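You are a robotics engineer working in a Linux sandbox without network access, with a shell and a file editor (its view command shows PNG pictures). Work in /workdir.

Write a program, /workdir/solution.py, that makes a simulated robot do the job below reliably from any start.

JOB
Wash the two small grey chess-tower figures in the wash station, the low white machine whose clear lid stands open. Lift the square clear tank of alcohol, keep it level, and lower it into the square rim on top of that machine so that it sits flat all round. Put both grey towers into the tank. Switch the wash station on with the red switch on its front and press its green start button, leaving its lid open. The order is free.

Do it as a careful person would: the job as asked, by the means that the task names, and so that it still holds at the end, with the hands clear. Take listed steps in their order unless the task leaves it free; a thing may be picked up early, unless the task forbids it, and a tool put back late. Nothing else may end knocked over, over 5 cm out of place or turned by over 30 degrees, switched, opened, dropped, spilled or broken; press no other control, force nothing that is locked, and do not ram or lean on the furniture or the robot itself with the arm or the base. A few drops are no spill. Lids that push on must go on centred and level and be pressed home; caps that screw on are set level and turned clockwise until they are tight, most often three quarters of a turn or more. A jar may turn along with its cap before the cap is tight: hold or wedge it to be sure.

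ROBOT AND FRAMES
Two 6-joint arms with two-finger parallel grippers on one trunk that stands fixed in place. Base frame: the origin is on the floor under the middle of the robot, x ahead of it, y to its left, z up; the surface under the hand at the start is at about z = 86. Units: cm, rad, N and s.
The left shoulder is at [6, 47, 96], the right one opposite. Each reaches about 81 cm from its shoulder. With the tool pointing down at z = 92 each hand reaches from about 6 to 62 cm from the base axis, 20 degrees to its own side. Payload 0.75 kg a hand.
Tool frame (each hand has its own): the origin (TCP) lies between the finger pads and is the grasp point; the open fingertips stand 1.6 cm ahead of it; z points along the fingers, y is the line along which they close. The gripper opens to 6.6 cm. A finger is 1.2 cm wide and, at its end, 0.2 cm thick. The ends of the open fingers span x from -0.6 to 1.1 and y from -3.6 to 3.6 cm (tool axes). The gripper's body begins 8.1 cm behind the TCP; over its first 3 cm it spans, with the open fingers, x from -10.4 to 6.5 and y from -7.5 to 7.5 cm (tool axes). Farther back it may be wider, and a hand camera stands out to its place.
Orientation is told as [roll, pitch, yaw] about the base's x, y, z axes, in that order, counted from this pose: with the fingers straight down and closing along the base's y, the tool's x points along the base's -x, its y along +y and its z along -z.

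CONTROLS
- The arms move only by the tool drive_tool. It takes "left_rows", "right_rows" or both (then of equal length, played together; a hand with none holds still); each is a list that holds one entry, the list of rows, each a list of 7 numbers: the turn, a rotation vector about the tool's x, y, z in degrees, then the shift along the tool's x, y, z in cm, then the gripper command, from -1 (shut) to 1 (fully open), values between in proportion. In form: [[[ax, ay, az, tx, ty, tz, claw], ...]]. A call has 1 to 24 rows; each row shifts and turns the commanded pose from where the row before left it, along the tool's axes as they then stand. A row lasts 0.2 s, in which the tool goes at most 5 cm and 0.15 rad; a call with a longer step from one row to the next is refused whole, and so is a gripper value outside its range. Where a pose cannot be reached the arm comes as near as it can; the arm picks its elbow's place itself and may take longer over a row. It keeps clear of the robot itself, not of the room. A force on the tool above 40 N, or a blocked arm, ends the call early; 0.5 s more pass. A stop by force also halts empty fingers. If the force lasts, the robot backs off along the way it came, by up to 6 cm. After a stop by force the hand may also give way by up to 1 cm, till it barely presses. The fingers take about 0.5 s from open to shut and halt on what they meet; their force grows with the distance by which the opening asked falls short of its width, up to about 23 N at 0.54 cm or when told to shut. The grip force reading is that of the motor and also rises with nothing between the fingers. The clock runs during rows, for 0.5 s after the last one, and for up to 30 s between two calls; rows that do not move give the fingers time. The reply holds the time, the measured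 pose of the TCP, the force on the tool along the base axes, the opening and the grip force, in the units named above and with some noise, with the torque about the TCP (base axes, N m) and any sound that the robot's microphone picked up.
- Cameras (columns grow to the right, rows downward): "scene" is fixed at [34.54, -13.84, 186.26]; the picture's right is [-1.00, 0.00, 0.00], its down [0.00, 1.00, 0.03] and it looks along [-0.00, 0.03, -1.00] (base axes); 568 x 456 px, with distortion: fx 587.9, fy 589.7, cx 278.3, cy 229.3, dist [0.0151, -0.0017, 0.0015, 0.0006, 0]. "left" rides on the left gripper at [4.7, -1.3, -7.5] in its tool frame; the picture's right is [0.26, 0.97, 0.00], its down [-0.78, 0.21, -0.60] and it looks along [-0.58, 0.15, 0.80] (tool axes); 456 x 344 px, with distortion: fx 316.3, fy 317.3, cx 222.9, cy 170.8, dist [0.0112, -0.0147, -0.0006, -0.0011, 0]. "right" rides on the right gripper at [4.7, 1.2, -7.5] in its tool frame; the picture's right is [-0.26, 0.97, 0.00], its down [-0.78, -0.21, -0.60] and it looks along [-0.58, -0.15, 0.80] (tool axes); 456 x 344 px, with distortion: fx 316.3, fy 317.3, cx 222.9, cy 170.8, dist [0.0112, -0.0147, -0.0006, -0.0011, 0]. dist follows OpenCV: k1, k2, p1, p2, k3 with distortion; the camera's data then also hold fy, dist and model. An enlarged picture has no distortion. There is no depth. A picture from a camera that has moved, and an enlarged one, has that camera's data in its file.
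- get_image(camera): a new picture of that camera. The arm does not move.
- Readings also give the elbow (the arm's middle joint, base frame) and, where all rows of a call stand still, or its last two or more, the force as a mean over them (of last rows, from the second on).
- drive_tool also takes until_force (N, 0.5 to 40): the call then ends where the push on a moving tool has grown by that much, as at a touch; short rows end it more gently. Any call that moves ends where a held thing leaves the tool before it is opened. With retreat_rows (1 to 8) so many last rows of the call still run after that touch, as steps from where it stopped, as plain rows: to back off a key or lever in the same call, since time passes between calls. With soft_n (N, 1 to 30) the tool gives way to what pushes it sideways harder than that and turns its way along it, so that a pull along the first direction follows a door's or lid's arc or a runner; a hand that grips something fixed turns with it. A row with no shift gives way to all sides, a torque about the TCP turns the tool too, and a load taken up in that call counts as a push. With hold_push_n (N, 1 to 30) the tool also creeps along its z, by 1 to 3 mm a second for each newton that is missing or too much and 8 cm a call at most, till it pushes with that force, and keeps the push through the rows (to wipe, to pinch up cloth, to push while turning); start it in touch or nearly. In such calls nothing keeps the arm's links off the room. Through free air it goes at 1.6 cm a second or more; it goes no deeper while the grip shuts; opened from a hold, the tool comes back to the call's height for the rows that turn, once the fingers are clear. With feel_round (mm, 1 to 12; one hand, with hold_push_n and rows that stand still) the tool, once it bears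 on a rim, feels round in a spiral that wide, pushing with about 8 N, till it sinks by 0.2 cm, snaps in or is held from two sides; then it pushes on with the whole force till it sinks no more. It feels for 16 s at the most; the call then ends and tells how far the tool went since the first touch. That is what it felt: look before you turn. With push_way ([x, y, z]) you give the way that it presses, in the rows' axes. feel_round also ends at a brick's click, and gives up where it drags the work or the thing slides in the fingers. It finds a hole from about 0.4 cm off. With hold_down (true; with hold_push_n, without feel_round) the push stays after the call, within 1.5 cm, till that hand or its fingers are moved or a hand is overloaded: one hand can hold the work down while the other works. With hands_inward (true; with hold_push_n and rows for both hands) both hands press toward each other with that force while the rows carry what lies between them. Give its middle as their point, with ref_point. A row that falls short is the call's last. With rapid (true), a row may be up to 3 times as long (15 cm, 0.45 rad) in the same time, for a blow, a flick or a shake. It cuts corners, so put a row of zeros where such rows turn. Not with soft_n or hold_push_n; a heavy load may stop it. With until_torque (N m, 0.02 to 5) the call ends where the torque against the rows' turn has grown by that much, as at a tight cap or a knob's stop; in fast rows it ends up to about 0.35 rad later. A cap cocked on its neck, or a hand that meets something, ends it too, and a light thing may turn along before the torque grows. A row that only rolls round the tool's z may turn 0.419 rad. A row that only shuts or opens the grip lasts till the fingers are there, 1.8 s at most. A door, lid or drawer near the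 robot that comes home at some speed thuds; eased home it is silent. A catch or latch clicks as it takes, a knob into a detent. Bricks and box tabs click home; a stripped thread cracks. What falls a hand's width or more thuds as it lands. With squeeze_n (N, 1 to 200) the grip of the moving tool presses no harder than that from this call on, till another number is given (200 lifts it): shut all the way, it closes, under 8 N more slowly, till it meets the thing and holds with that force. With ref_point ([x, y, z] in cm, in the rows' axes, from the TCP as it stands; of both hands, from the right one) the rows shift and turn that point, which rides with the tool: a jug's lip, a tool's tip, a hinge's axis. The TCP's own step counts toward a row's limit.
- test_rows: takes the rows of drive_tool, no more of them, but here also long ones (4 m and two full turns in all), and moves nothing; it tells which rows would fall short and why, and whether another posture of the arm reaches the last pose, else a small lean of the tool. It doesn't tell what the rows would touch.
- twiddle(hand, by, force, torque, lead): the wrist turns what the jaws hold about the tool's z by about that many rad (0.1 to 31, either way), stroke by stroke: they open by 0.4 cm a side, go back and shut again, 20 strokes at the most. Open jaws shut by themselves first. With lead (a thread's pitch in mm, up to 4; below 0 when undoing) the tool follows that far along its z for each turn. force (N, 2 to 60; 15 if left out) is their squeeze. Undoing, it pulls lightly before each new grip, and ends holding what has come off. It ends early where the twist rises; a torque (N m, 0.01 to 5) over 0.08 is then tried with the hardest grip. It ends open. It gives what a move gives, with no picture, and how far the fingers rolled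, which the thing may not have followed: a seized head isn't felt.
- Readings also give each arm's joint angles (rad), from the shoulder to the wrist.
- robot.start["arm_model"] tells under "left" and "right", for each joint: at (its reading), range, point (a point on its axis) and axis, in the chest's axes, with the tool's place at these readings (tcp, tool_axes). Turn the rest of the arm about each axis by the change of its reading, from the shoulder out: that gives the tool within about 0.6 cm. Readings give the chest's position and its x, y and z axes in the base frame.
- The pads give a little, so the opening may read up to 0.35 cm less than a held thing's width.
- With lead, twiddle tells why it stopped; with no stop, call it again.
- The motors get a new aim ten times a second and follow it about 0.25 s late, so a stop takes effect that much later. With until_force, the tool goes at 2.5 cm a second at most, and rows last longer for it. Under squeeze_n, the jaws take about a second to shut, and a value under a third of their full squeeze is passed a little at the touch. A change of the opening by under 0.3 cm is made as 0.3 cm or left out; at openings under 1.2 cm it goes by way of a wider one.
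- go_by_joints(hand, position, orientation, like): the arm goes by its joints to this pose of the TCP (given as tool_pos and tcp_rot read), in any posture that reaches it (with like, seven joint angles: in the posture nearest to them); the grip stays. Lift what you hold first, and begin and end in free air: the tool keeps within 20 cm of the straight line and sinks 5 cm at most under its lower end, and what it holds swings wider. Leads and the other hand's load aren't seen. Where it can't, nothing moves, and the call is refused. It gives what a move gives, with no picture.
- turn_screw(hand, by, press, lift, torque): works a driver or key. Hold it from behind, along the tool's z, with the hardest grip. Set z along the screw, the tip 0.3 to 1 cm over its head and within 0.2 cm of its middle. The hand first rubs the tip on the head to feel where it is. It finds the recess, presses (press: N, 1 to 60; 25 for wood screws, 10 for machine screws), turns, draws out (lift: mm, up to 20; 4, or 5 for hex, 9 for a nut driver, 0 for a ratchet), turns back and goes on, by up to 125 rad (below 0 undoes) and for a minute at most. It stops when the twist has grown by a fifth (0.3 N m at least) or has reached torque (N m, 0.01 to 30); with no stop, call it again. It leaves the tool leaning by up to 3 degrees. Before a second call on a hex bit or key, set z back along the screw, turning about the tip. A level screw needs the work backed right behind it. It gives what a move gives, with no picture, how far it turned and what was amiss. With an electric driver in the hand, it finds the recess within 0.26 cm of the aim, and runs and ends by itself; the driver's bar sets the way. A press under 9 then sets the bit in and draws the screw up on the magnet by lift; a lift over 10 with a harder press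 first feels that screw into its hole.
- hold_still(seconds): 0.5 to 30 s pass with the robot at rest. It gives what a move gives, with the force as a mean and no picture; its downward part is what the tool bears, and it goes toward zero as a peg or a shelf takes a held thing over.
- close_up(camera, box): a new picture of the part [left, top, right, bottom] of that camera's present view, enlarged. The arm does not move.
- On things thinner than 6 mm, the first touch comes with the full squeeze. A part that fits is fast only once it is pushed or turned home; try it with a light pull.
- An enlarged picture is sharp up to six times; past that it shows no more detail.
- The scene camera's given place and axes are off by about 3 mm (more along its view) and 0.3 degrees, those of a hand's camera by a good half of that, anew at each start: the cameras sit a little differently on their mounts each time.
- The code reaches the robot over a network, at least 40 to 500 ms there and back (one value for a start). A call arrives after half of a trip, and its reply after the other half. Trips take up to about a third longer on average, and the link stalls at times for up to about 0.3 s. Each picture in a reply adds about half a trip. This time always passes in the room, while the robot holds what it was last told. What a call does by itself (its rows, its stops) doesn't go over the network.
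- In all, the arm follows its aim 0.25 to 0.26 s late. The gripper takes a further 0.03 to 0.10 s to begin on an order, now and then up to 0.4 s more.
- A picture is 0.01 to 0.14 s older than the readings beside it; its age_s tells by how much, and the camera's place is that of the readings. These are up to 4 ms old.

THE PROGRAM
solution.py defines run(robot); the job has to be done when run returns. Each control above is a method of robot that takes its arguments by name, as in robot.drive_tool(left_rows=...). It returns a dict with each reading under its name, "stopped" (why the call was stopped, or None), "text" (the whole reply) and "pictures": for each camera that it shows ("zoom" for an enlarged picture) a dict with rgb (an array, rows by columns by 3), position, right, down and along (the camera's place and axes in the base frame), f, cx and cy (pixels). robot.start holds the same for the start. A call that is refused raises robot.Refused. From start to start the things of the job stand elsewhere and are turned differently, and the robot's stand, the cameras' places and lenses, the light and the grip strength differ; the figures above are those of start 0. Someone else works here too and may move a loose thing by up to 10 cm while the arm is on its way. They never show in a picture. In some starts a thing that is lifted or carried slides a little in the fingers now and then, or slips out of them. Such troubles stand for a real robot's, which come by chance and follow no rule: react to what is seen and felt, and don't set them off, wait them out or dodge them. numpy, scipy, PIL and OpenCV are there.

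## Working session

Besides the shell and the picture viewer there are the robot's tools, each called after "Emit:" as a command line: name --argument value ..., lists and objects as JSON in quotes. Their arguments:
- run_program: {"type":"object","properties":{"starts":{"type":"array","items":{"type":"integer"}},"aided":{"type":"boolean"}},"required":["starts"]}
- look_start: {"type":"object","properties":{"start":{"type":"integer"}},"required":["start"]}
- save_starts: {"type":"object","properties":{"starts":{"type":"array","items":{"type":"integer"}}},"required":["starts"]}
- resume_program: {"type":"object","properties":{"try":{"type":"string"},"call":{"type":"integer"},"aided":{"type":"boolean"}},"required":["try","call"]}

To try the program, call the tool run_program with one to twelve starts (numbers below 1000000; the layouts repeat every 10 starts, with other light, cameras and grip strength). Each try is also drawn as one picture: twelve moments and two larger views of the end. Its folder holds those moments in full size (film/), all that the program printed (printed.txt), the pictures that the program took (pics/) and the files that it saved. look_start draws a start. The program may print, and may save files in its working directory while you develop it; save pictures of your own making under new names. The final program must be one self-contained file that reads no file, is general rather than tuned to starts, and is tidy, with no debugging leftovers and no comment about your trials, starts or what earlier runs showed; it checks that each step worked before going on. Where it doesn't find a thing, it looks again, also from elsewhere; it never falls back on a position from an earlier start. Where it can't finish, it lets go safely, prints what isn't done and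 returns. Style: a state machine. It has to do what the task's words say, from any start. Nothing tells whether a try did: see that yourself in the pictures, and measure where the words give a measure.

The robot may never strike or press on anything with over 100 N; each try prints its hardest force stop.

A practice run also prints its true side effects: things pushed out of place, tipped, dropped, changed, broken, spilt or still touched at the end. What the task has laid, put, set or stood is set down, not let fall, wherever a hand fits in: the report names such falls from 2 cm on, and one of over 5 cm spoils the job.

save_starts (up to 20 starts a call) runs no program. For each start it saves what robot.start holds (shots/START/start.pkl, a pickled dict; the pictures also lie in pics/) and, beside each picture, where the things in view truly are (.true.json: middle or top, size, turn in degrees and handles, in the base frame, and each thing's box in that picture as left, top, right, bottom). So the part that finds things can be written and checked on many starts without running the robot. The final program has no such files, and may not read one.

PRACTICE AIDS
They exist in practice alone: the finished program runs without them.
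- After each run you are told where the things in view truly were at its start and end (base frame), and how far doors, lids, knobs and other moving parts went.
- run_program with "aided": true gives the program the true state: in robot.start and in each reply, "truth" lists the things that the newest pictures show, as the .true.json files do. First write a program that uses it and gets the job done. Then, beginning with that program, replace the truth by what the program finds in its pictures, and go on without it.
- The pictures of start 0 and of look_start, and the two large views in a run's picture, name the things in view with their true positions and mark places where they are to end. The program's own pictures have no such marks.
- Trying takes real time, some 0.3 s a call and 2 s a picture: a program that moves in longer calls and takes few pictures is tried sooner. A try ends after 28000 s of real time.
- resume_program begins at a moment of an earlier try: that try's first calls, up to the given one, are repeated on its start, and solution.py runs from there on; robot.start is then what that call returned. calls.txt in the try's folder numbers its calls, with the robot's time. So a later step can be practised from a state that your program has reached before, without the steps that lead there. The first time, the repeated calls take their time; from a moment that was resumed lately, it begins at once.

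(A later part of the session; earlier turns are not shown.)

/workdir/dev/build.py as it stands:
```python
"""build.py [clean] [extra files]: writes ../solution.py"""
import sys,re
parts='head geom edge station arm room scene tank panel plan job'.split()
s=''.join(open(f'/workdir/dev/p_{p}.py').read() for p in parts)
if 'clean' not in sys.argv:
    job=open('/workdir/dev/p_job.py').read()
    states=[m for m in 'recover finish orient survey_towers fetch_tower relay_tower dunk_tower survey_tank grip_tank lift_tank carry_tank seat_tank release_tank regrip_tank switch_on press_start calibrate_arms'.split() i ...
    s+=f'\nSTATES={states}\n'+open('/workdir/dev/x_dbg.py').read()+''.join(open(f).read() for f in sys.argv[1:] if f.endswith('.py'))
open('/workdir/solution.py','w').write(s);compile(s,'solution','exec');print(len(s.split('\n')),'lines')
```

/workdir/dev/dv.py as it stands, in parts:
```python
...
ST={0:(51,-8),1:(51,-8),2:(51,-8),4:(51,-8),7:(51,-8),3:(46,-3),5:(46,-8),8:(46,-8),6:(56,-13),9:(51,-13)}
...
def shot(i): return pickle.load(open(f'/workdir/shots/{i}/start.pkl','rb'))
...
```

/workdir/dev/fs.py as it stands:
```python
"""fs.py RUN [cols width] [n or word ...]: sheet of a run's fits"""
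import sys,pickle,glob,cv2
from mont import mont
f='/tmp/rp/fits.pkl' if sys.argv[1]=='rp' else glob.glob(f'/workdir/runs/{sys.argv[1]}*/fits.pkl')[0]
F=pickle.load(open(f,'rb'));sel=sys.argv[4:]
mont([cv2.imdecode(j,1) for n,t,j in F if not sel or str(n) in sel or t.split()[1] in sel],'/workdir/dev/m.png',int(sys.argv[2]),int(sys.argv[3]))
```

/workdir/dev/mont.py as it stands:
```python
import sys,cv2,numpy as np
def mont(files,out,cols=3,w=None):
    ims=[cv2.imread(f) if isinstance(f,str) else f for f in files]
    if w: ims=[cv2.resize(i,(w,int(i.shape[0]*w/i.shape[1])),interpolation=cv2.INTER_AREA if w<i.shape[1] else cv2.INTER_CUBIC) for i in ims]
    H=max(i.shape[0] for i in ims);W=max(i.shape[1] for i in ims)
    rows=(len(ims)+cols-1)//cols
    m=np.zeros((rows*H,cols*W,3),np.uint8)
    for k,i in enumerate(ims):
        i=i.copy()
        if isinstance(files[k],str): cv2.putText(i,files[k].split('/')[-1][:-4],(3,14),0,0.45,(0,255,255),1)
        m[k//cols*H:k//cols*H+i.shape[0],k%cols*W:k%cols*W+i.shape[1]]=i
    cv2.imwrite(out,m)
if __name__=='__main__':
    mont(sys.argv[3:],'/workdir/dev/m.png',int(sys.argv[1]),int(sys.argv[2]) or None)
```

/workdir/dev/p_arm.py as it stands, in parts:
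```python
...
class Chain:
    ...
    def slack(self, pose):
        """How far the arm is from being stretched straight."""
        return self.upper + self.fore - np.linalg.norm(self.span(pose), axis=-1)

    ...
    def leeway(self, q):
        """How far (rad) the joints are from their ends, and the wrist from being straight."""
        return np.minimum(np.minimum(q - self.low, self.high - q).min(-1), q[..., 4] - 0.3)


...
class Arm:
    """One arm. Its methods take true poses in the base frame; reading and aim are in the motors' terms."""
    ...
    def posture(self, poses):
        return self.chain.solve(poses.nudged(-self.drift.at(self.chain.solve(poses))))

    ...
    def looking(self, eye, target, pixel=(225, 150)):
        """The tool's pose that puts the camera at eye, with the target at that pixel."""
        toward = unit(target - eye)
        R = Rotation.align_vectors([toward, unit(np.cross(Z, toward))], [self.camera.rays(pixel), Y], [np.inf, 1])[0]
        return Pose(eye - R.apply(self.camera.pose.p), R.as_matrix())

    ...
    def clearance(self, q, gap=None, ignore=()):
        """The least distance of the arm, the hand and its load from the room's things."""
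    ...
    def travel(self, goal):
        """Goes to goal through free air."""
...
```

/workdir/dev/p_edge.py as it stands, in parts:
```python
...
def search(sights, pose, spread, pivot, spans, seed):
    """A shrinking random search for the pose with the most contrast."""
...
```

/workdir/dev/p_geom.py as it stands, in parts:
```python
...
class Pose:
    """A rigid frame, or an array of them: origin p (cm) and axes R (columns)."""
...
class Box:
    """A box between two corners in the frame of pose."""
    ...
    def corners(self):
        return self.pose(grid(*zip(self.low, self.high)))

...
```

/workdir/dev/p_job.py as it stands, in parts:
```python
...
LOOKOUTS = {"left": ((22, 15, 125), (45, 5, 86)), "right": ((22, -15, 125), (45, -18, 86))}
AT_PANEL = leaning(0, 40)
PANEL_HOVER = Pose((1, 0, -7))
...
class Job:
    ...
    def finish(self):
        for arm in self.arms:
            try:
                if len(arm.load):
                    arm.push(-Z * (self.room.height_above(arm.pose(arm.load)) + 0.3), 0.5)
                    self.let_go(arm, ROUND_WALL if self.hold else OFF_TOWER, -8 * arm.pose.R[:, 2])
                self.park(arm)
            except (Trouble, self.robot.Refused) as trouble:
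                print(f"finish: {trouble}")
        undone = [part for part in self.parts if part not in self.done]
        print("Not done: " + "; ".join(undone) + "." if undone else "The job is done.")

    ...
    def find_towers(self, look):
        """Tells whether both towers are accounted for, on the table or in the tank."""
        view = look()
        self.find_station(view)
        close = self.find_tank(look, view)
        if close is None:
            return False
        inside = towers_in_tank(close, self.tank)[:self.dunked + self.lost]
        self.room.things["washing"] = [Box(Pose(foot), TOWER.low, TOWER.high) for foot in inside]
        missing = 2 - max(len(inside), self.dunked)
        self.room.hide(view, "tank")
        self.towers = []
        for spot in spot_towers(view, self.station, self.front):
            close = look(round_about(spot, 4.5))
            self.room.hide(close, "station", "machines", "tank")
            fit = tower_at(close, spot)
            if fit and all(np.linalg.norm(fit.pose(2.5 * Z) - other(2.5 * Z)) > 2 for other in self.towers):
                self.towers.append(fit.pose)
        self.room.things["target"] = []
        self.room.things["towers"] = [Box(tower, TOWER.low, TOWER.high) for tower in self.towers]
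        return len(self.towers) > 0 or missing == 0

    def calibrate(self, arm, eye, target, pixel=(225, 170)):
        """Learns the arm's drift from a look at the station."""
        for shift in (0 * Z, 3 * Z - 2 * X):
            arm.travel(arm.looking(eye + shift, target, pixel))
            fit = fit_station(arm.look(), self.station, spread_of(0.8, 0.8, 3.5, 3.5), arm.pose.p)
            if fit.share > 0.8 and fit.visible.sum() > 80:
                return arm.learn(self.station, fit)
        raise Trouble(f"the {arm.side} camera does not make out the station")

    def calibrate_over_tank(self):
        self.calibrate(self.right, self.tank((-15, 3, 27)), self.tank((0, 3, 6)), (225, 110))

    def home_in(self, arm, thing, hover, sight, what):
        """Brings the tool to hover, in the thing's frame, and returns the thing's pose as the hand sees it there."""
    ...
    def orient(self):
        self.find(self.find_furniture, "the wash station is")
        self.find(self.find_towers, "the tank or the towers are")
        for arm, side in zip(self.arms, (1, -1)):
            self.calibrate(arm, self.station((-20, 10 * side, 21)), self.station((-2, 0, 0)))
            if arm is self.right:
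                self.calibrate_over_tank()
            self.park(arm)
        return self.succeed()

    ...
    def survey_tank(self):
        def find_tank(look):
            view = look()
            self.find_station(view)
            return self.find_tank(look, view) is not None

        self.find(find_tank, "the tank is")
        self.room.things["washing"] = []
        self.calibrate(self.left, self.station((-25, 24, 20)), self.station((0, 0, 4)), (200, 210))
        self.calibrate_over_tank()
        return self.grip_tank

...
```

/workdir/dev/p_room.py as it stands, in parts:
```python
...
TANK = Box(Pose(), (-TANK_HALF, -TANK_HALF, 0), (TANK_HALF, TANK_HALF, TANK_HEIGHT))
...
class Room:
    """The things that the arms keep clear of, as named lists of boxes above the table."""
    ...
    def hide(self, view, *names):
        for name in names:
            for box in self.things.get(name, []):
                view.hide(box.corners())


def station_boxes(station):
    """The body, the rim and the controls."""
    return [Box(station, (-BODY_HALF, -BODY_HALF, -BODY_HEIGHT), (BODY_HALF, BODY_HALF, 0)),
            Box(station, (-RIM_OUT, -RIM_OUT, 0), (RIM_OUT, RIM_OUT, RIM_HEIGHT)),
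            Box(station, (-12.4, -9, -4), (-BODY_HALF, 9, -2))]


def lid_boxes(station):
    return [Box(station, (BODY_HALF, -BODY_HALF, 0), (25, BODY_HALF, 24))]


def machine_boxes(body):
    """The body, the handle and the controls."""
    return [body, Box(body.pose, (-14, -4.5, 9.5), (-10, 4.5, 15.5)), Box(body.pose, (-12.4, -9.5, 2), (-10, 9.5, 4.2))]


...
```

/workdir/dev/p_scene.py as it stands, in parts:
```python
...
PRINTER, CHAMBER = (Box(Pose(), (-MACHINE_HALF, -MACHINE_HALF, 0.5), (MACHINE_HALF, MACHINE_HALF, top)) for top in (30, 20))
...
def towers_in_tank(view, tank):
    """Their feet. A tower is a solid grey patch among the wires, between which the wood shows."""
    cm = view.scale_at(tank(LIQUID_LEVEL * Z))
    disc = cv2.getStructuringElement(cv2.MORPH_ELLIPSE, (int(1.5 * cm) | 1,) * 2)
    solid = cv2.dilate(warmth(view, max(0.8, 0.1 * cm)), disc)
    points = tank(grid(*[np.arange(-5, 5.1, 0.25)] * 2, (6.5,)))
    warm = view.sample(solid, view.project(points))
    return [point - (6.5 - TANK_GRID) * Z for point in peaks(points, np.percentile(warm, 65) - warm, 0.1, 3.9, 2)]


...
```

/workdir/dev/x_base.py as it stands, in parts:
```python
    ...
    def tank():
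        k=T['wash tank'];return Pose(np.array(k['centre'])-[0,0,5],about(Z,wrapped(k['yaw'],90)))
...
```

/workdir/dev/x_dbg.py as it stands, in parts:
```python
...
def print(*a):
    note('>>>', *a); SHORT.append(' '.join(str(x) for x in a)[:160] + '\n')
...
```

```bash
cd /workdir/dev; head -36 ../runs/012*/notes.txt | cut -c1-190; python fs.py 012 4 456 3 4 5 6 7 8 9 10 11 12 13 14 15 16 17 18 19 20
```

```text
     * 0 wash tank ([47.0, -29.0, 91.0], 0, 180.0, None)
     * 0 sticky tower figure ([32.7, 16.0, 88.6], 0, 0, None)
     * 0 washed tower figure ([37.3, 6.9, 88.6], 0, 0, None)
     * 0 wash station ([51.0, -8.0, 89.6], 0, -90.0, None)
orient call 0 t 0.0
    1 l travel  at [ 19.93  35.88 112.25]  lag [-0.1 -0.1  0.2] F [3.9, -5.1, 10.1] gap 6.61 slack 22 clear 6.2
    2 r travel  at [ 19.98 -35.89 112.08]  lag [-0.   0.1  0.1] F [4.3, 6.4, 9.6] gap 6.61 slack 22 clear 6.2
    3 fit_station 0.91/216 at [51.21 -8.09 92.  ] moved [ 0.21 -0.59 -0.  ] [-0.   0.  -0.3]
    front -20.5 machines [(array([-0.2, 37.5]), np.float64(20.4)), (array([ -0.2 , -42.25]), np.float64(30.4))]
    4 fit_station 0.90/216 at [51.21 -8.1  92.  ] moved [ 0.   -0.01 -0.  ] [-0.  0. -0.]
    5 fit_tank 0.75/96 at [ 47.1  -28.71  85.99] moved [-0.51  0.37 -0.  ] [0.  0.  0.1]
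    in tank [array([-0.5,  0.5])]
    spots [array([37.28,  6.47]), array([33.33, 16.49]), array([ 58.6 , -31.14]), array([ 42.63, -24.56]), array([ 51.63, -24.6 ])]
    6 fit_tower 0.90/70 at [37.65  6.96 86.  ] moved [ 0.36  0.5  -0.  ] [0. 0. 0.]
    7 fit_tower 0.89/70 at [33.12 16.06 86.  ] moved [-0.21 -0.42 -0.  ] [ 0.  0. -0.]
    8 fit_tower 0.26/70 at [ 58.59 -30.87  86.  ] moved [-0.01  0.27  0.  ] [-0.  0.  0.]
    9 fit_tower 0.18/38 at [ 41.83 -24.33  86.  ] moved [-0.8   0.23 -0.  ] [ 0. -0.  0.]
    10 fit_tower 0.40/20 at [ 53.17 -24.45  86.  ] moved [1.54 0.15 0.  ] [ 0. -0.  0.]
    11 l travel  at [ 36.38  -0.48 106.56]  lag [0.1 0.4 0.4] F [-8.9, 16.1, -7.1] gap 6.61 slack 0 clear 6.2
    12 fit_station 1.00/207 at [51.42 -8.99 92.47] moved [ 0.21 -0.89  0.47] [ 0.2 -2.5  0.6]
    drift left [0.49 1.07 0.14] [-0.1  2.4 -0.6]
    13 l travel  at [ 19.81  36.18 112.24]  lag [-0.2  0.2  0.3] F [3.6, -5.8, 10.6] gap 6.61 slack 22 clear 6.2
    14 r travel  at [ 36.19 -15.82 106.41]  lag [-0.2 -0.7  0.2] F [-10.1, -10.6, -6.1] gap 6.61 slack 11 clear 6.2
    15 fit_station 1.00/208 at [50.   -7.21 91.74] moved [-1.21  0.89 -0.25] [2.4 2.8 0.9]
    drift right [ 0.39 -0.08 -0.1 ] [-2.3 -2.7 -0.8]
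    16 r travel  at [ 38.13 -25.79 105.6 ]  lag [-0.1  0.3 -0.7] F [13.2, 8.2, 5.5] gap 6.61 slack 15 clear 5.5
    17 fit_station 1.00/4 at [51.16 -8.1  91.94] moved [-0.05  0.   -0.06] [-0.   0.2  0. ]
    18 r travel  at [ 36.19 -26.07 108.06]  lag [ 0.  -0.  -1.2] F [1.2, 0.2, -9.2] gap 6.61 slack 15 clear 5.8
    19 fit_station 1.00/15 at [51.14 -8.24 91.89] moved [-0.07 -0.14 -0.11] [-0.2  0.1 -0.1]
>>> orient: the right camera does not make out the station
recover call 19 t 44.6
    20 r travel  at [ 20.13 -35.93 111.87]  lag [ 0.2  0.1 -0.1] F [8.5, 4.6, 7.4] gap 6.61 slack 22 clear 6.2
orient call 20 t 48.0
    21 fit_station 0.91/216 at [51.21 -8.1  92.  ] moved [-0.  0. -0.] [-0.  0.  0.]
    front -20.5 machines [(array([-0.2, 37.5]), np.float64(20.4)), (array([ -0.2 , -42.25]), np.float64(30.4))]
    22 fit_station 0.91/216 at [51.21 -8.1  92.  ] moved [-0.  0. -0.] [-0.  0. -0.]
```

View /workdir/dev/m.png

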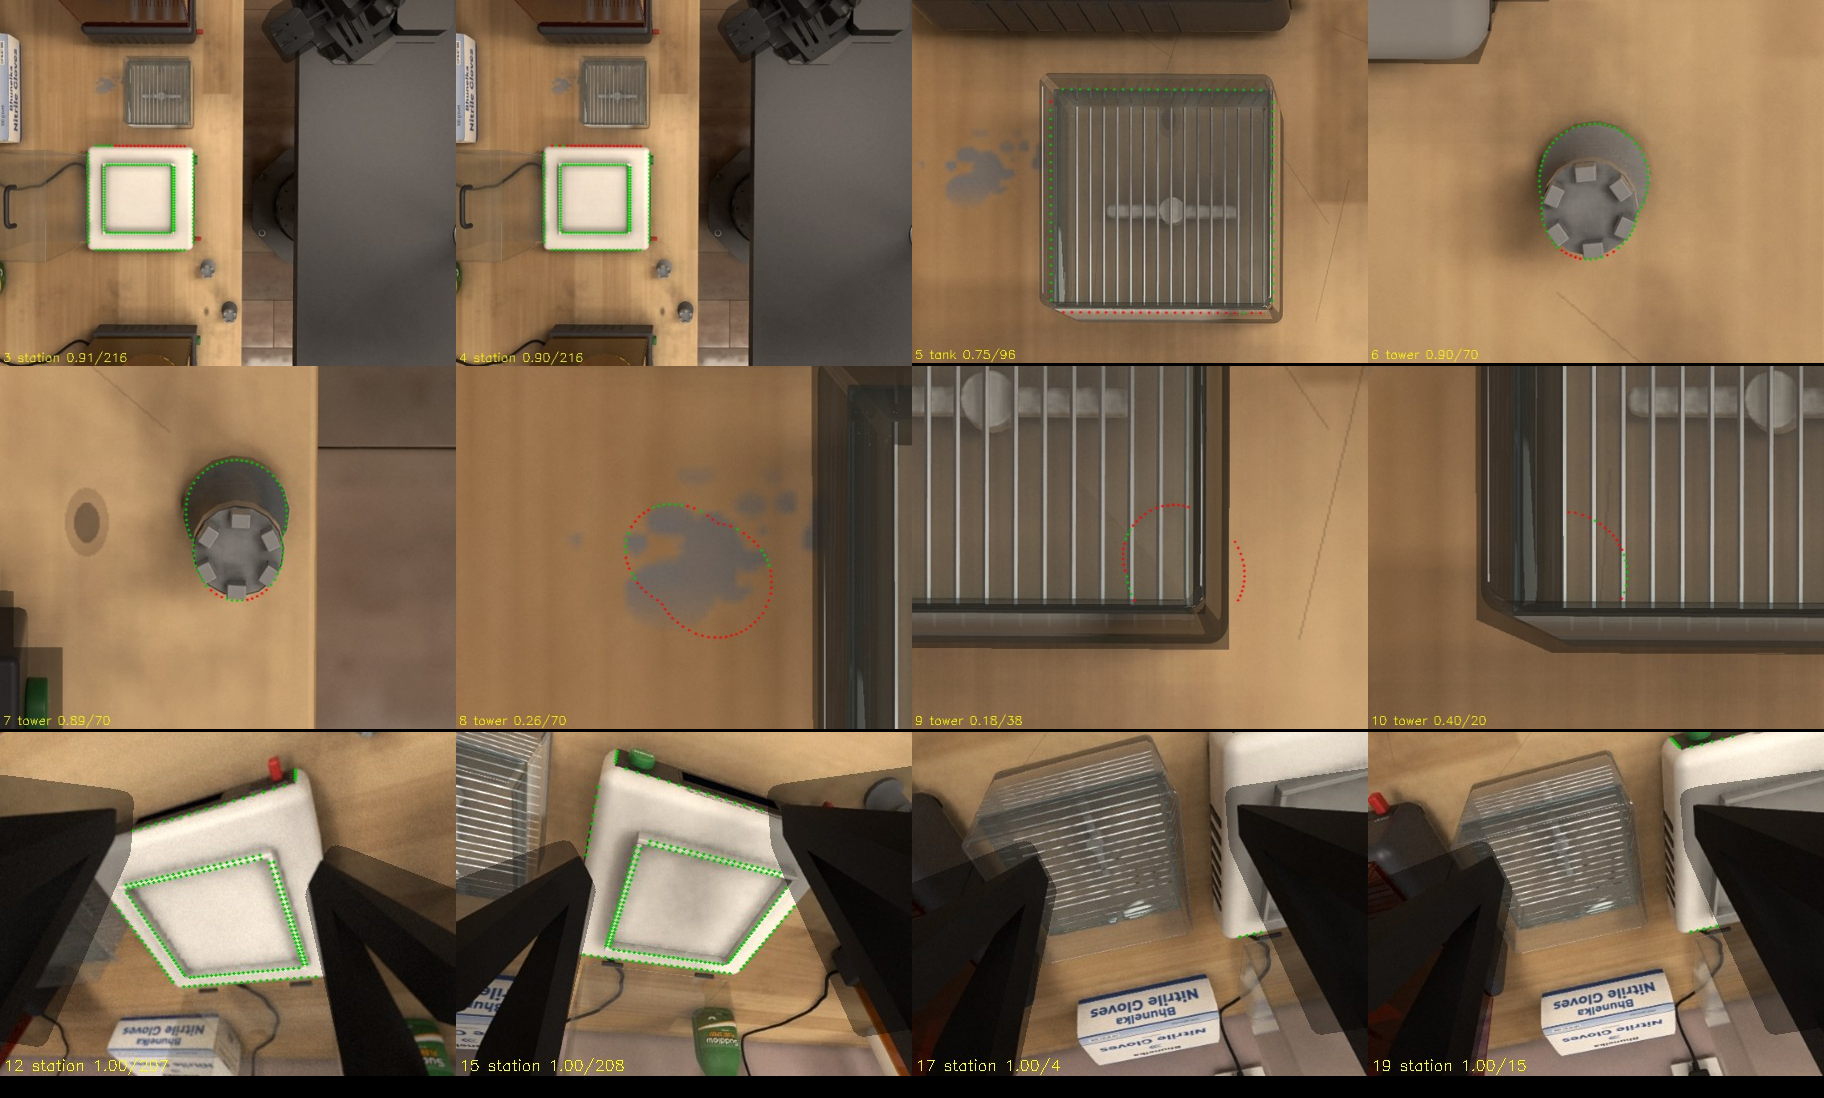

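```bash
cd /workdir/dev; cat > sub.py <<'E'
def sub(f,a,b,n=1):
    f='/workdir/dev/'+f;s=open(f).read(); assert s.count(a)==n,(f,a,s.count(a)); open(f,'w').write(s.replace(a,b))
E
cat > d3.py <<'E'
from dv import *
class R:pass
for i in(0,3,5,6,9,10,13,16,19):
    r=R();r.start=shot(i);S=Pose([*ST[i%10],92]);room=Room();room.things=dict(station=station_boxes(S),lid=lid_boxes(S),m=machine_boxes(Box(S@Pose([-.2,37.5,-6]),CHAMBER.low-.4,CHAMBER.high+.4))+machine_boxes(Box(S@Pose([-.2,-42.3,-6]),PRINTER.low-.4,PRINTER.high+.4)))
    L,Rr=Arm(r,'left',room),Arm(r,'right',room);o=[]
    for a,e,t,p in((L,(-25,24,20),(0,0,4),(200,210)),(L,(-24,21,21),(-2,0,0),(225,170)),(Rr,(-20,-15,21),(-2,0,0),(225,170)),(Rr,(-24,-2,21),(-2,0,0),(225,170)),(Rr,(-30,.5,9),(-10.7,0,-2.9),(215,55))):
        P=a.looking(S(e),S(t),p);q=a.posture(P);o.append('%.0f/%.1f/%.2f'%(a.chain.slack(P),a.clearance(q),a.chain.leeway(q)))
    print(i,L.chain.shoulder,Rr.chain.shoulder,o)
E
python d3.py
```

```text
0 [ 6.01 47.   96.  ] [  5.97 -47.    96.  ] ['14/6.2/0.87', '10/6.2/0.94', '13/6.2/0.84', '9/6.2/0.77', '18/6.2/0.74']
3 [ 6.02 46.99 95.99] [  5.98 -47.01  95.99] ['19/6.2/0.84', '16/6.2/0.90', '13/6.2/0.85', '7/6.2/0.73', '15/6.2/0.87']
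5 [ 6.04 46.99 96.01] [  6.   -47.01  96.01] ['16/6.2/0.85', '13/6.2/0.92', '16/6.2/0.87', '11/6.2/0.80', '19/6.2/0.82']
6 [ 6.02 46.99 96.01] [  5.98 -47.01  96.01] ['8/6.2/0.94', '5/6.2/0.82', '12/6.2/0.80', '9/6.2/0.79', '21/6.2/0.60']
9 [ 6.01 46.99 96.  ] [  5.97 -47.01  96.  ] ['11/6.2/0.91', '7/6.2/0.89', '15/6.2/0.84', '12/6.2/0.82', '22/6.2/0.68']
10 [ 6.   47.01 95.99] [  6.   -46.99  95.99] ['14/6.2/0.87', '10/6.2/0.94', '13/6.2/0.84', '9/6.2/0.78', '18/6.2/0.74']
13 [ 6.02 46.99 96.  ] [  5.98 -47.01  96.  ] ['19/6.2/0.84', '16/6.2/0.90', '13/6.2/0.85', '7/6.2/0.73', '15/6.2/0.87']
16 [ 6.03 46.98 95.99] [  5.99 -47.02  95.99] ['8/6.2/0.94', '5/6.2/0.83', '12/6.2/0.80', '9/6.2/0.79', '21/6.2/0.60']
19 [ 6.02 47.   95.99] [  5.98 -47.    95.99] ['10/6.2/0.91', '7/6.2/0.88', '15/6.2/0.84', '12/6.2/0.83', '23/6.2/0.68']
```

```bash
cd /workdir/dev; python - <<'E'
from sub import sub
sub('p_job.py','''    def calibrate(self, arm, eye, target, pixel=(225, 170)):
        """Learns the arm's drift from a look at the station."""
        for shift in (0 * Z, 3 * Z - 2 * X):
            arm.travel(arm.looking(eye + shift, target, pixel))
''','''    def calibrate(self, arm):
        """Learns the arm's drift from a look at the station."""
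        eye, target, pixel = STATION_LOOKS[arm.side]
        for shift in (0 * Z, 2 * Z - 2 * X):
            arm.travel(arm.looking(self.station(eye + shift), self.station(target), pixel))
''')
sub('p_job.py','''    def calibrate_over_tank(self):
        self.calibrate(self.right, self.tank((-15, 3, 27)), self.tank((0, 3, 6)), (225, 110))

''','')
sub('p_job.py','''        for arm, side in zip(self.arms, (1, -1)):
            self.calibrate(arm, self.station((-20, 10 * side, 21)), self.station((-2, 0, 0)))
            if arm is self.right:
                self.calibrate_over_tank()
''','''        for arm in self.arms:
            self.calibrate(arm)
''')
sub('p_job.py','''        self.calibrate(self.left, self.station((-25, 24, 20)), self.station((0, 0, 4)), (200, 210))
        self.calibrate_over_tank()
''','''        self.calibrate(self.left)
''')
sub('p_job.py','AT_PANEL =','STATION_LOOKS = {"left": ((-25, 24, 20), (0, 0, 4), (200, 210)), "right": ((-20, -14, 21), (-2, 0, 0), (225, 170))}\nAT_PANEL =')
sub('p_job.py','''        self.room.hide(view, "tank")
''','''        view.hide(self.tank(TANK.corners()))
''')
sub('p_scene.py','(int(1.5 * cm) | 1,)','(int(1.9 * cm) | 1,)')
E
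python build.py
```

```text
1718 lines
```

Emit:
run_program --starts '[0]' --aided true

```text
start 0: the program ran to its end; ended at 648 s after 284 calls; force stops 2, the hardest at 41 N; side effects: wash tank tipped; spilled 445 ml or g; something was spilt; picture: runs/013_start0/film.png
truly, at the start (base frame, cm): wash tank middle [47.0, -29.0, 91.0], turned 180.0 degrees; wash station tank seat top [51.0, -8.0, 92.0], turned -90.0 degrees; sticky tower figure middle [32.7, 16.0, 88.6], turned 27.0 degrees; washed tower figure middle [37.3, 6.9, 88.6], turned -24.0 degrees; wash station power switch middle [39.4, 0.4, 89.1], slid to 0.0 (shut 0.0, open 1.4); wash station start button middle [39.8, -15.9, 89.1], slid to -0.0 (shut 0.0, open 0.3); uv chamber start button middle [39.1, 21.6, 89.1], slid to -0.0 (shut 0.0, open 0.3); uv chamber lid middle [49.9, 30.0, 101.7], turned to -0.0 degrees (shut 0.0, open 92.0); resin printer power switch middle [39.1, -42.1, 89.1], slid to 0.0 (shut 0.0, open 1.4); wash station middle [51.0, -8.0, 89.6], turned -90.0 degrees; resin printer lid middle [50.9, -50.5, 108.3], turned to -0.0 degrees (shut 0.0, open 92.0); uv chamber middle [50.0, 30.0, 96.0], turned -90.0 degrees; uv chamber power switch middle [38.7, 38.9, 89.1], slid to 0.0 (shut 0.0, open 1.4); wash station lid middle [68.8, -8.0, 102.9], turned to 92.0 degrees (shut 0.0, open 92.0)
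truly, at the end (base frame, cm): wash tank middle [46.8, -32.0, 94.1], turned -180.0 degrees; wash station tank seat top [51.1, -7.9, 92.0], turned -91.0 degrees; sticky tower figure middle [50.3, -28.5, 91.1], turned -63.0 degrees; washed tower figure middle [46.9, -28.6, 91.1], turned -153.0 degrees; wash station power switch middle [39.6, -0.8, 89.1], slid to 1.4 (shut 0.0, open 1.4); wash station start button middle [39.9, -15.7, 89.1], slid to -0.0 (shut 0.0, open 0.3); resin printer power switch middle [39.1, -42.1, 89.1], slid to 0.0 (shut 0.0, open 1.4); uv chamber lid middle [49.9, 30.0, 101.7], turned to -0.0 degrees (shut 0.0, open 92.0); uv chamber start button middle [39.1, 21.6, 89.1], slid to -0.0 (shut 0.0, open 0.3); resin printer lid middle [50.9, -50.5, 108.3], turned to -0.0 degrees (shut 0.0, open 92.0); uv chamber middle [50.0, 30.0, 96.0], turned -90.0 degrees; resin printer middle [51.0, -55.0, 101.0], turned -90.0 degrees
truly, parts that move: wash station power switch slides from 0 (shut) to 14 (open) mm: 0 at the start, 0 to 14 on the way, 14 at the end; wash station start button slides from 0 (shut) to 3 (open) mm: -0 at the start, -0 to 2 on the way, -0 at the end; uv chamber start button slides from 0 (shut) to 3 (open) mm: -0 at the start, -0 to -0 on the way, -0 at the end; uv chamber lid turns from 0 (shut) to 92 (open) degrees: -0 at the start, -0 to -0 on the way, -0 at the end; resin printer power switch slides from 0 (shut) to 14 (open) mm: 0 at the start, 0 to 0 on the way, 0 at the end; resin printer lid turns from 0 (shut) to 92 (open) degrees: -0 at the start, -0 to -0 on the way, -0 at the end; uv chamber power switch slides from 0 (shut) to 14 (open) mm: 0 at the start, 0 to 0 on the way, 0 at the end; wash station lid turns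 from 0 (shut) to 92 (open) degrees: 92 at the start, 92 to 92 on the way, 92 at the end
fetch_tower: the tower is not where it was
grip_tank: the tank does not stay in place
seat_tank: the tank is not seen over the rim
seat_tank: the tank is not seen over the rim
seat_tank: the tank is not seen over the rim
! 226 recover stopped in row 12 (right hand): the force on the tool passed its limit at 40 N (the readings are from after the stop); the commanded pose is now the measure
! 227 recover stopped in row 24 (right hand): the force on the tool passed its limit at 41 N (the readings are from after the stop); the commanded pose is now the measure
switch_on: the switch is not at ON
Not done: the tank does not sit in the rim.
t 647.4 calls 284 pics 86 cpu 112
```

```bash
cd /workdir/dev; cat > nt.py <<'E'
"""nt.py RUN from to [grep]"""
import sys,glob,re
f='/tmp/rp/notes.txt' if sys.argv[1]=='rp' else glob.glob(f'/workdir/runs/{sys.argv[1]}*/notes.txt')[0]
a,b=int(sys.argv[2]),int(sys.argv[3]);n=0
for l in open(f):
    m=re.match(r'\s+[*!]?\s*(\d+) ',l) or re.match(r'\w+ call (\d+)',l)
    if m:n=int(m.group(1))
    if a<=n<=b and (len(sys.argv)<5 or re.search(sys.argv[4],l)):print(re.sub(r'(?<=\[) | (?=\])|array|np\.float64','',re.sub(r' +',' ',l.strip()))[:170])
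E
python nt.py 013 10 150 | grep -v "spots\|fit_station 0.9./216\|travel at \[\(19\|20\)"
```

```text
10 l travel at [31.69 11.73 106.79] lag [-0.2 0.6 -0.] F [-8.3, 12.0, -7.8] gap 6.61 slack 14 clear 6.2
11 fit_station 0.98/160 at [51.16 -9.06 92.81] moved [-0.05 -0.96 0.82] [0.6 -2.7 -0.5]
drift left [0.49 0.87 -0.2] [-0.6 2.5 0.6]
13 r travel at [35.92 -18.75 106.57] lag [-0.2 -0.6 0.1] F [-10.0, -8.7, -5.6] gap 6.61 slack 13 clear 6.2
14 fit_station 1.00/204 at [50.02 -7.12 91.95] moved [-1.19 0.98 -0.05] [2.5 2.6 0.8]
drift right [0.39 -0.16 -0.12] [-2.4 -2.5 -0.8]
survey_towers call 15 t 37.6
17 fit_tank 0.74/96 at [47.1 -28.71 85.99] moved [-0.51 0.38 -0.] [0. 0. 0.]
in tank []
18 fit_tower 0.90/70 at [37.65 6.96 86.] moved [0.37 0.5 -0.] [0. 0. 0.]
19 fit_tower 0.89/70 at [33.12 16.06 86.] moved [-0.21 -0.42 -0.] [0. 0. -0.]
20 fit_tower 0.29/70 at [58.6 -30.87 86.] moved [-0. 0.27 0.] [-0. 0. 0.]
21 fit_tower 0.19/43 at [63.58 -15.6 86.] moved [-0.1 -1.44 -0.] [0. 0. -0.]
fetch_tower call 21 t 37.6
pick right mark -6.7 lean 18.0 bank 0.0 heading 50
pick left mark -0.1 lean 10.0 bank 0.0 heading -70
22 l travel at [36.08 9.66 95.87] lag [-0.7 0.2 0.3] F [-11.5, 13.4, -3.7] gap 6.61 slack 12 clear 2.0
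23 l reach True at [36.89 9.24 95.56] miss [-0.14 0.2 0.06] lag [-0.5 0. 0.2] F [-12.5, 14.5, -5.7] gap 6.61 slack 11 clear 2.4
* 24 washed tower figure ([38.6, 13.9, 88.6], 0, 0, None)
24 fit_tower 0.00/70 at [37.65 6.96 86.] moved [0. -0. 0.] [0. 0. -0.]
>>> fetch_tower: the tower is not where it was
recover call 24 t 59.1
survey_towers call 25 t 65.0
27 fit_tank 0.76/96 at [47.09 -28.71 85.99] moved [-0.52 0.37 -0.01] [0. 0. 0.1]
in tank []
28 fit_tower 0.89/70 at [39.01 13.97 86.] moved [0.19 0.51 -0.] [0. -0. 0.]
29 fit_tower 0.89/70 at [33.12 16.06 86.] moved [-0.21 -0.42 -0.] [0. 0. -0.]
30 fit_tower 0.27/70 at [58.6 -30.87 86.] moved [0. 0.27 0.] [0. 0. -0.]
31 fit_tower 0.20/45 at [63.72 -15.62 86.] moved [0.04 -1.46 -0.] [0. 0. 0.]
fetch_tower call 31 t 65.0
pick right mark -132.3 lean 18.0 bank 0.0 heading 70
pick left mark -0.1 lean 10.0 bank 0.0 heading -30
32 l travel at [30.4 17.92 95.99] lag [-0.4 0.5 0.4] F [-7.0, 11.3, -2.6] gap 6.61 slack 21 clear 3.2
33 l reach True at [30.87 17.34 95.52] miss [-0.03 0.04 0.1] lag [-0.4 0.5 0.3] F [-7.2, 11.8, -2.4] gap 6.61 slack 20 clear 2.9
34 fit_tower 0.74/70 at [33.18 15.91 85.89] moved [0.06 -0.15 -0.11] [0.2 0.2 -0.]
36 l reach True at [33.35 15.83 90.32] miss [-0.16 0.07 0.07] lag [-0.4 0.1 0.1] F [-8.2, 8.3, -0.2] gap 5.39 slack 20 clear 0.9
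37 l set_fingers at [33.45 15.87 90.32] lag [-0.3 0.2 0.1] F [-7.8, 7.1, 0.2] gap 2.41 slack 20 clear -0.4
38 l push True at [33.44 16. 94.97] lag [-0.3 0.4 -1.2] F [-0.4, 1.8, -9.5] gap 2.41 slack 17 clear 1.7
relay_tower call 38 t 93.2
39 l travel at [33.58 4.16 94.65] lag [-0.2 0.2 0.2] F [-11.7, 17.6, -4.0] gap 2.41 slack 9 clear 4.2
39 l reach True at [33.58 4.16 94.65] miss [0.19 -0.17 -0.15] lag [-0.2 0.2 0.2] F [-11.7, 17.6, -4.0] gap 2.41 slack 9 clear 4.2
41 l reach True at [33.81 3.89 90.48] miss [-0.04 0.09 0.02] lag [0. -0.3 0.8] F [0.0, -1.4, 3.2] gap 2.41 slack 10 clear 0.1
42 l set_fingers at [33.75 3.95 90.34] lag [-0. -0.2 0.7] F [2.0, -5.2, 5.5] gap 5.39 slack 11 clear -0.0
43 l push True at [33.47 4.33 94.09] lag [-0.3 0.2 -1.6] F [-1.6, 1.5, -7.9] gap 5.39 slack 9 clear 5.0
survey_towers call 43 t 104.8
* 45 sticky tower figure ([32.9, 4.2, 88.6], 0, 0, None)
46 fit_tank 0.75/96 at [47.1 -28.71 85.99] moved [-0.52 0.37 -0.] [0. 0. 0.]
in tank []
47 fit_tower 0.89/70 at [39. 13.97 86.] moved [0.19 0.51 -0.] [0. -0. 0.]
48 fit_tower 1.00/70 at [33.28 4.31 86.] moved [0.01 -0.18 0.] [-0. 0. 0.]
49 fit_tower 0.27/70 at [58.59 -30.87 86.] moved [-0.02 0.26 0.] [-0. 0. 0.]
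50 fit_tower 0.21/42 at [63.51 -15.6 86.] moved [-0.17 -0.94 0.] [0. 0. -0.]
fetch_tower call 50 t 108.9
pick right mark -0.3 lean 18.0 bank 0.0 heading 50
51 r travel at [31.03 1.42 95.32] lag [-0.1 -0.3 0.2] F [-7.6, -17.4, -2.5] gap 6.61 slack 9 clear 3.8
51 r reach True at [31.03 1.42 95.32] miss [0.11 0.35 -0.11] lag [-0.1 -0.3 0.2] F [-7.6, -17.4, -2.5] gap 6.61 slack 9 clear 3.8
52 fit_tower 0.80/70 at [33.36 4.44 86.27] moved [0.08 0.13 0.27] [0.7 1. 0.]
53 r reach True at [33.41 4.55 90.67] miss [0.01 -0.15 0.1] lag [-0.1 -0.2 0.1] F [-9.7, -17.9, 0.2] gap 5.39 slack 7 clear 0.7
54 r set_fingers at [33.53 4.67 90.7] lag [0. -0. 0.1] F [-8.0, -14.8, -0.5] gap 2.35 slack 7 clear -0.6
55 r push True at [33.67 4.53 94.65] lag [0.1 -0.1 -2.] F [-2.5, -5.3, -8.4] gap 2.35 slack 5 clear 4.2
dunk_tower call 55 t 134.7
56 r travel at [50.15 -28.42 102.27] lag [0.3 0.3 -1.] F [16.9, 8.5, 3.9] gap 2.32 slack 11 clear 2.4
57 r reach True at [49.97 -28.73 103.16] miss [-0.07 0.01 0.18] lag [0.3 0.3 -1.2] F [17.7, 8.0, 1.6] gap 2.32 slack 11 clear 3.2
* 58 sticky tower figure ([49.3, -28.2, 101.7], 1, 0, None)
58 fit_tank 0.67/33 at [47.2 -29.33 85.59] moved [0.1 -0.62 -0.4] [0. 0.1 -0.1]
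59 r reach True at [49.94 -29.36 103.07] miss [0.08 0.01 -0.13] lag [0.3 0.3 -1.1] F [17.8, 8.0, 4.3] gap 2.32 slack 11 clear 2.8
61 r reach True at [50.01 -29.55 92.89] miss [0. 0.21 0.05] lag [0.1 -0. 0.6] F [2.3, 0.0, 6.8] gap 2.32 slack 16 clear 1.4
62 r set_fingers at [49.91 -29.59 92.58] lag [0. -0.1 0.3] F [-8.4, -3.9, 0.6] gap 3.83 slack 16 clear 0.6
63 r push True at [50.03 -29.74 100.59] lag [0.1 -0.1 -1.7] F [-0.4, 0.2, -8.9] gap 3.83 slack 12 clear 2.5
survey_towers call 63 t 153.2
* 65 sticky tower figure ([49.4, -29.2, 91.2], 0, 0, None)
66 fit_tank 0.85/96 at [47.09 -28.75 85.99] moved [-0.52 0.33 -0.01] [0. 0. 0.1]
in tank [([2.5, -0.5])]
67 fit_tower 0.90/70 at [39. 13.97 86.] moved [0.19 0.5 -0.] [0. -0. -0.]
68 fit_tower 0.27/70 at [58.59 -30.87 86.] moved [-0.01 0.26 0.] [0. 0. 0.]
69 fit_tower 0.17/46 at [63.73 -15.62 86.] moved [0.05 -1.46 -0.] [0. 0. 0.]
fetch_tower call 69 t 157.9
pick right mark -135.2 lean 18.0 bank 0.0 heading 60
pick left mark -1.1 lean 40.0 bank 0.0 heading 50
70 l travel at [35.67 10.7 94.02] lag [-0.2 0.4 0.4] F [-8.5, 19.7, -1.6] gap 6.61 slack 8 clear 3.4
71 l reach True at [35.93 10.16 93.53] miss [-0.03 0.1 0.09] lag [-0.2 0.3 0.3] F [-8.1, 20.6, -2.2] gap 6.61 slack 7 clear 3.5
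72 fit_tower 0.80/70 at [38.97 14. 85.98] moved [-0.04 0.04 -0.01] [-0.3 0.4 0.]
74 l reach True at [39.04 13.92 90.36] miss [-0.05 0.09 0.13] lag [-0.4 -0.1 -1.1] F [7.9, -15.6, -4.6] gap 5.39 slack 10 clear 0.7
75 l set_fingers at [39.03 14.01 90.44] lag [-0.4 -0.1 -1.] F [8.1, -15.1, 0.4] gap 2.49 slack 10 clear -0.4
76 l push True at [39.15 13.98 95.89] lag [-0.3 -0. -1.6] F [-1.1, 3.2, -10.1] gap 2.49 slack 8 clear 3.1
relay_tower call 76 t 185.5
78 l travel at [33.67 -15.58 94.54] lag [-0. 0.4 0.1] F [-7.4, 19.4, -0.7] gap 2.49 slack 5 clear 3.0
79 l reach True at [33.69 -16. 94.35] miss [-0.02 -0.01 0.15] lag [-0. 0.4 -0.1] F [-10.0, 24.2, -1.1] gap 2.49 slack 5 clear 3.0
83 l reach True at [33.68 -15.98 90.57] miss [-0. -0.03 -0.07] lag [-0.1 -0.7 1.1] F [8.7, -23.0, 5.7] gap 2.49 slack 6 clear -0.1
84 l set_fingers at [33.58 -15.58 89.95] lag [-0.2 -0.3 0.5] F [1.1, -5.7, 2.5] gap 5.39 slack 6 clear -0.7
85 l push True at [33.43 -15.12 92.54] lag [-0.3 0.2 -3.] F [-1.9, 3.5, -8.9] gap 5.39 slack 5 clear 2.5
survey_towers call 85 t 204.9
* 88 washed tower figure ([33.5, -16.4, 88.6], 0, 0, None)
89 fit_tank 0.85/96 at [47.09 -28.75 85.99] moved [-0.52 0.33 -0.01] [0. 0. 0.1]
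in tank [([2.25, -0.5])]
90 fit_tower 1.00/70 at [33.72 -16.25 86.] moved [-0.45 -0.23 0.] [0. -0. -0.]
91 fit_tower 0.27/70 at [58.59 -30.87 86.] moved [-0.02 0.26 0.] [-0. 0. 0.]
92 fit_tower 0.18/49 at [64.03 -15.47 86.] moved [0.35 -0.81 -0.] [0. -0. 0.]
fetch_tower call 92 t 213.1
pick right mark -0.1 lean 10.0 bank 0.0 heading 30
93 r travel at [31.34 -17.97 95.89] lag [-0.1 -0.4 0.3] F [-8.2, -9.8, -1.3] gap 6.61 slack 20 clear 3.7
94 r reach True at [31.5 -17.61 95.47] miss [-0.05 0.05 0.15] lag [-0. -0.4 0.2] F [-7.5, -10.5, -0.4] gap 6.61 slack 20 clear 3.3
95 fit_tower 0.83/70 at [33.71 -16.27 86.07] moved [-0.02 -0.02 0.06] [0.7 0.8 -0.]
98 r reach True at [33.84 -16.26 90.33] miss [-0.09 -0.05 0.23] lag [0. 0.3 0.2] F [4.5, 6.7, 3.3] gap 5.39 slack 20 clear 0.7
99 r set_fingers at [33.87 -16.33 90.31] lag [0.1 0.3 0.1] F [0.1, 0.7, -0.3] gap 2.35 slack 20 clear -0.3
100 r push True at [33.75 -16.91 94.81] lag [-0.1 -0.2 -1.4] F [0.1, 0.6, -10.1] gap 2.35 slack 18 clear 3.9
dunk_tower call 100 t 240.6
101 r travel at [44.33 -28.69 103.4] lag [-0.4 0.1 0.1] F [-13.7, -6.8, -8.1] gap 2.35 slack 13 clear 3.4
102 r reach True at [44.96 -28.85 103.39] miss [-0.17 0.11 -0.05] lag [-0.3 -0. 0.2] F [-13.7, -6.8, -7.3] gap 2.35 slack 12 clear 3.2
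* 103 washed tower figure ([44.7, -28.4, 101.9], 0, 0, None)
103 fit_tank 0.71/28 at [48.42 -29.26 85.67] moved [1.33 -0.51 -0.32] [0. -0. 0.1]
104 r reach True at [46.05 -29.38 103.03] miss [0.07 0.12 -0.] lag [-0.3 -0.1 0.2] F [-14.5, -6.1, -4.9] gap 2.35 slack 12 clear 2.7
107 r reach True at [46.06 -29.03 92.93] miss [0.06 -0.23 0.09] lag [0.1 0.7 0.6] F [-1.2, 2.8, 4.8] gap 2.29 slack 17 clear 0.1
108 r set_fingers at [46.16 -29.4 92.9] lag [0.3 0.3 0.6] F [0.4, 1.1, 3.0] gap 3.8 slack 17 clear 0.0
109 r push True at [46.02 -29.76 100.84] lag [0.1 0.1 -1.5] F [0.3, 1.0, -8.6] gap 3.8 slack 12 clear 2.5
survey_towers call 109 t 257.6
* 111 sticky tower figure ([49.9, -29.2, 91.2], 0, 0, None)
* 111 washed tower figure ([46.5, -28.1, 91.2], 0, 0, None)
112 fit_tank 1.00/96 at [47.09 -28.79 85.98] moved [-0.52 0.29 -0.01] [0. 0. 0.1]
in tank [([3. , -0.25]), ([-1. , 0.75])]
113 fit_tower 0.27/70 at [58.59 -30.87 86.] moved [-0.01 0.26 0.] [-0. 0. 0.]
114 fit_tower 0.21/43 at [63.59 -15.6 86.] moved [-0.09 -0.95 -0.] [0. 0. 0.]
survey_tank call 114 t 261.9
116 fit_tank 1.00/96 at [47.1 -28.79 85.98] moved [-0.52 0.29 -0.01] [0. 0. 0.1]
117 l travel at [31.59 11.53 106.75] lag [-0.3 0.3 -0.] F [-7.0, 13.4, -6.5] gap 6.58 slack 14 clear 6.0
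118 fit_station 0.99/163 at [51.28 -8.19 91.97] moved [0.07 -0.09 -0.02] [-0. -0.2 0.1]
drift left [0.53 0.98 -0.18] [-0.5 2.6 0.6]
grip_tank call 118 t 277.0
grip [-6.35 0. 6.5] [-0. -0.5 -0.87] seat yaw 89.73114268234686
120 r travel at [40.78 -24.78 99.6] lag [0. 0. 0.3] F [-14.0, -12.9, -5.6] gap 6.58 slack 9 clear 2.8
120 r reach True at [40.78 -24.78 99.6] miss [-0.02 0. -0.19] lag [0. 0. 0.3] F [-14.0, -12.9, -5.6] gap 6.58 slack 9 clear 2.8
121 fit_tank 0.62/34 at [47.05 -31.33 86.43] moved [-0.05 -2.54 0.45] [-0.1 0.1 -2.5]
123 r reach True at [40.99 -27.2 99.89] miss [-0.09 0.17 -0.02] lag [0.2 0.3 -0.9] F [15.9, 14.1, 2.7] gap 6.58 slack 10 clear 3.5
124 fit_tank 1.00/34 at [46.95 -34.9 87.14] moved [-0.11 -3.59 0.71] [-0.2 0.4 -1.]
125 r reach True at [40.83 -30.45 100.69] miss [0.09 -0.03 -0.12] lag [0.2 0.4 -0.8] F [15.4, 13.2, 3.0] gap 6.58 slack 11 clear 4.0
126 fit_tank 0.91/33 at [46.53 -36.03 87.35] moved [-0.47 -1.16 0.21] [-0.1 0.3 3.4]
>>> grip_tank: the tank does not stay in place
recover call 126 t 292.6
survey_tank call 129 t 304.8
131 fit_tank 1.00/96 at [47.1 -28.84 85.98] moved [-0.52 0.24 -0.01] [0. 0. 0.4]
132 l travel at [31.69 11.6 106.82] lag [-0.2 0.4 0.1] F [-7.7, 11.8, -7.2] gap 6.58 slack 14 clear 6.1
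133 fit_station 0.99/162 at [51.19 -8.11 92.] moved [-0.02 -0.01 0.01] [0. -0.1 0.1]
drift left [0.55 0.99 -0.18] [-0.5 2.6 0.6]
grip_tank call 133 t 309.9
grip [-6.35 0. 6.5] [-0. -0.5 -0.87] seat yaw 89.73119218322591
135 r travel at [40.65 -24.99 99.67] lag [-0.1 -0.1 0.3] F [-13.8, -11.8, -5.9] gap 6.58 slack 9 clear 2.8
135 r reach True at [40.65 -24.99 99.67] miss [0.08 0.13 -0.26] lag [-0.1 -0.1 0.3] F [-13.8, -11.8, -5.9] gap 6.58 slack 9 clear 2.8
136 fit_tank 0.66/35 at [46.6 -31.4 86.44] moved [-0.49 -2.56 0.46] [-0.1 0.1 -0.2]
138 r reach True at [40.33 -27.41 100.03] miss [-0.07 0.03 -0.15] lag [0.1 0.3 -0.7] F [14.7, 14.5, 2.6] gap 6.58 slack 11 clear 3.5
139 fit_tank 1.00/35 at [46.62 -34.82 87.11] moved [0. -3.44 0.66] [-0.2 0.3 -1.]
140 r reach True at [40.47 -30.78 100.47] miss [-0.1 0.1 0.07] lag [0.3 0.2 -0.8] F [15.3, 11.8, 3.3] gap 6.58 slack 12 clear 3.8
141 fit_tank 1.00/32 at [46.59 -36.1 87.33] moved [-0.06 -1.31 0.22] [-0.1 0.3 0.1]
143 r reach True at [40.27 -35.98 93.9] miss [0.01 -0.01 -0.07] lag [0.1 0.6 -0.5] F [13.4, 11.6, 0.3] gap 2.78 slack 18 clear -1.5
144 r set_fingers at [40.4 -36.17 93.89] lag [0.2 0.4 -0.5] F [13.0, 10.3, 1.0] gap 0.32 slack 18 clear -1.6
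lift_tank call 144 t 331.7
145 r reach True at [40.24 -36.23 96.8] miss [0.17 0.06 1.09] lag [0. 0.3 -1.7] F [15.8, 8.9, -11.1] gap 0.41 slack 18 clear -3.3
146 r reach True at [40.05 -36.25 100.27] miss [0.35 0.09 0.69] lag [-0.3 0.3 -2.4] F [2.7, 1.6, -21.4] gap 0.41 slack 17 clear -3.2
147 r reach True at [40.56 -36.03 103.98] miss [-0.16 -0.13 0.06] lag [-0.1 0.4 -2.5] F [2.3, 1.7, -21.3] gap 0.41 slack 15 clear -3.1
carry_tank call 147 t 340.0
150 r reach True at [51.45 -14.28 103.99] miss [-0.1 -0.04 0.05] lag [-0.1 -0.2 -1.7] F [-21.1, -15.8, -19.7] gap 0.41 slack 8 clear 3.9
seat_tank call 150 t 351.1
```

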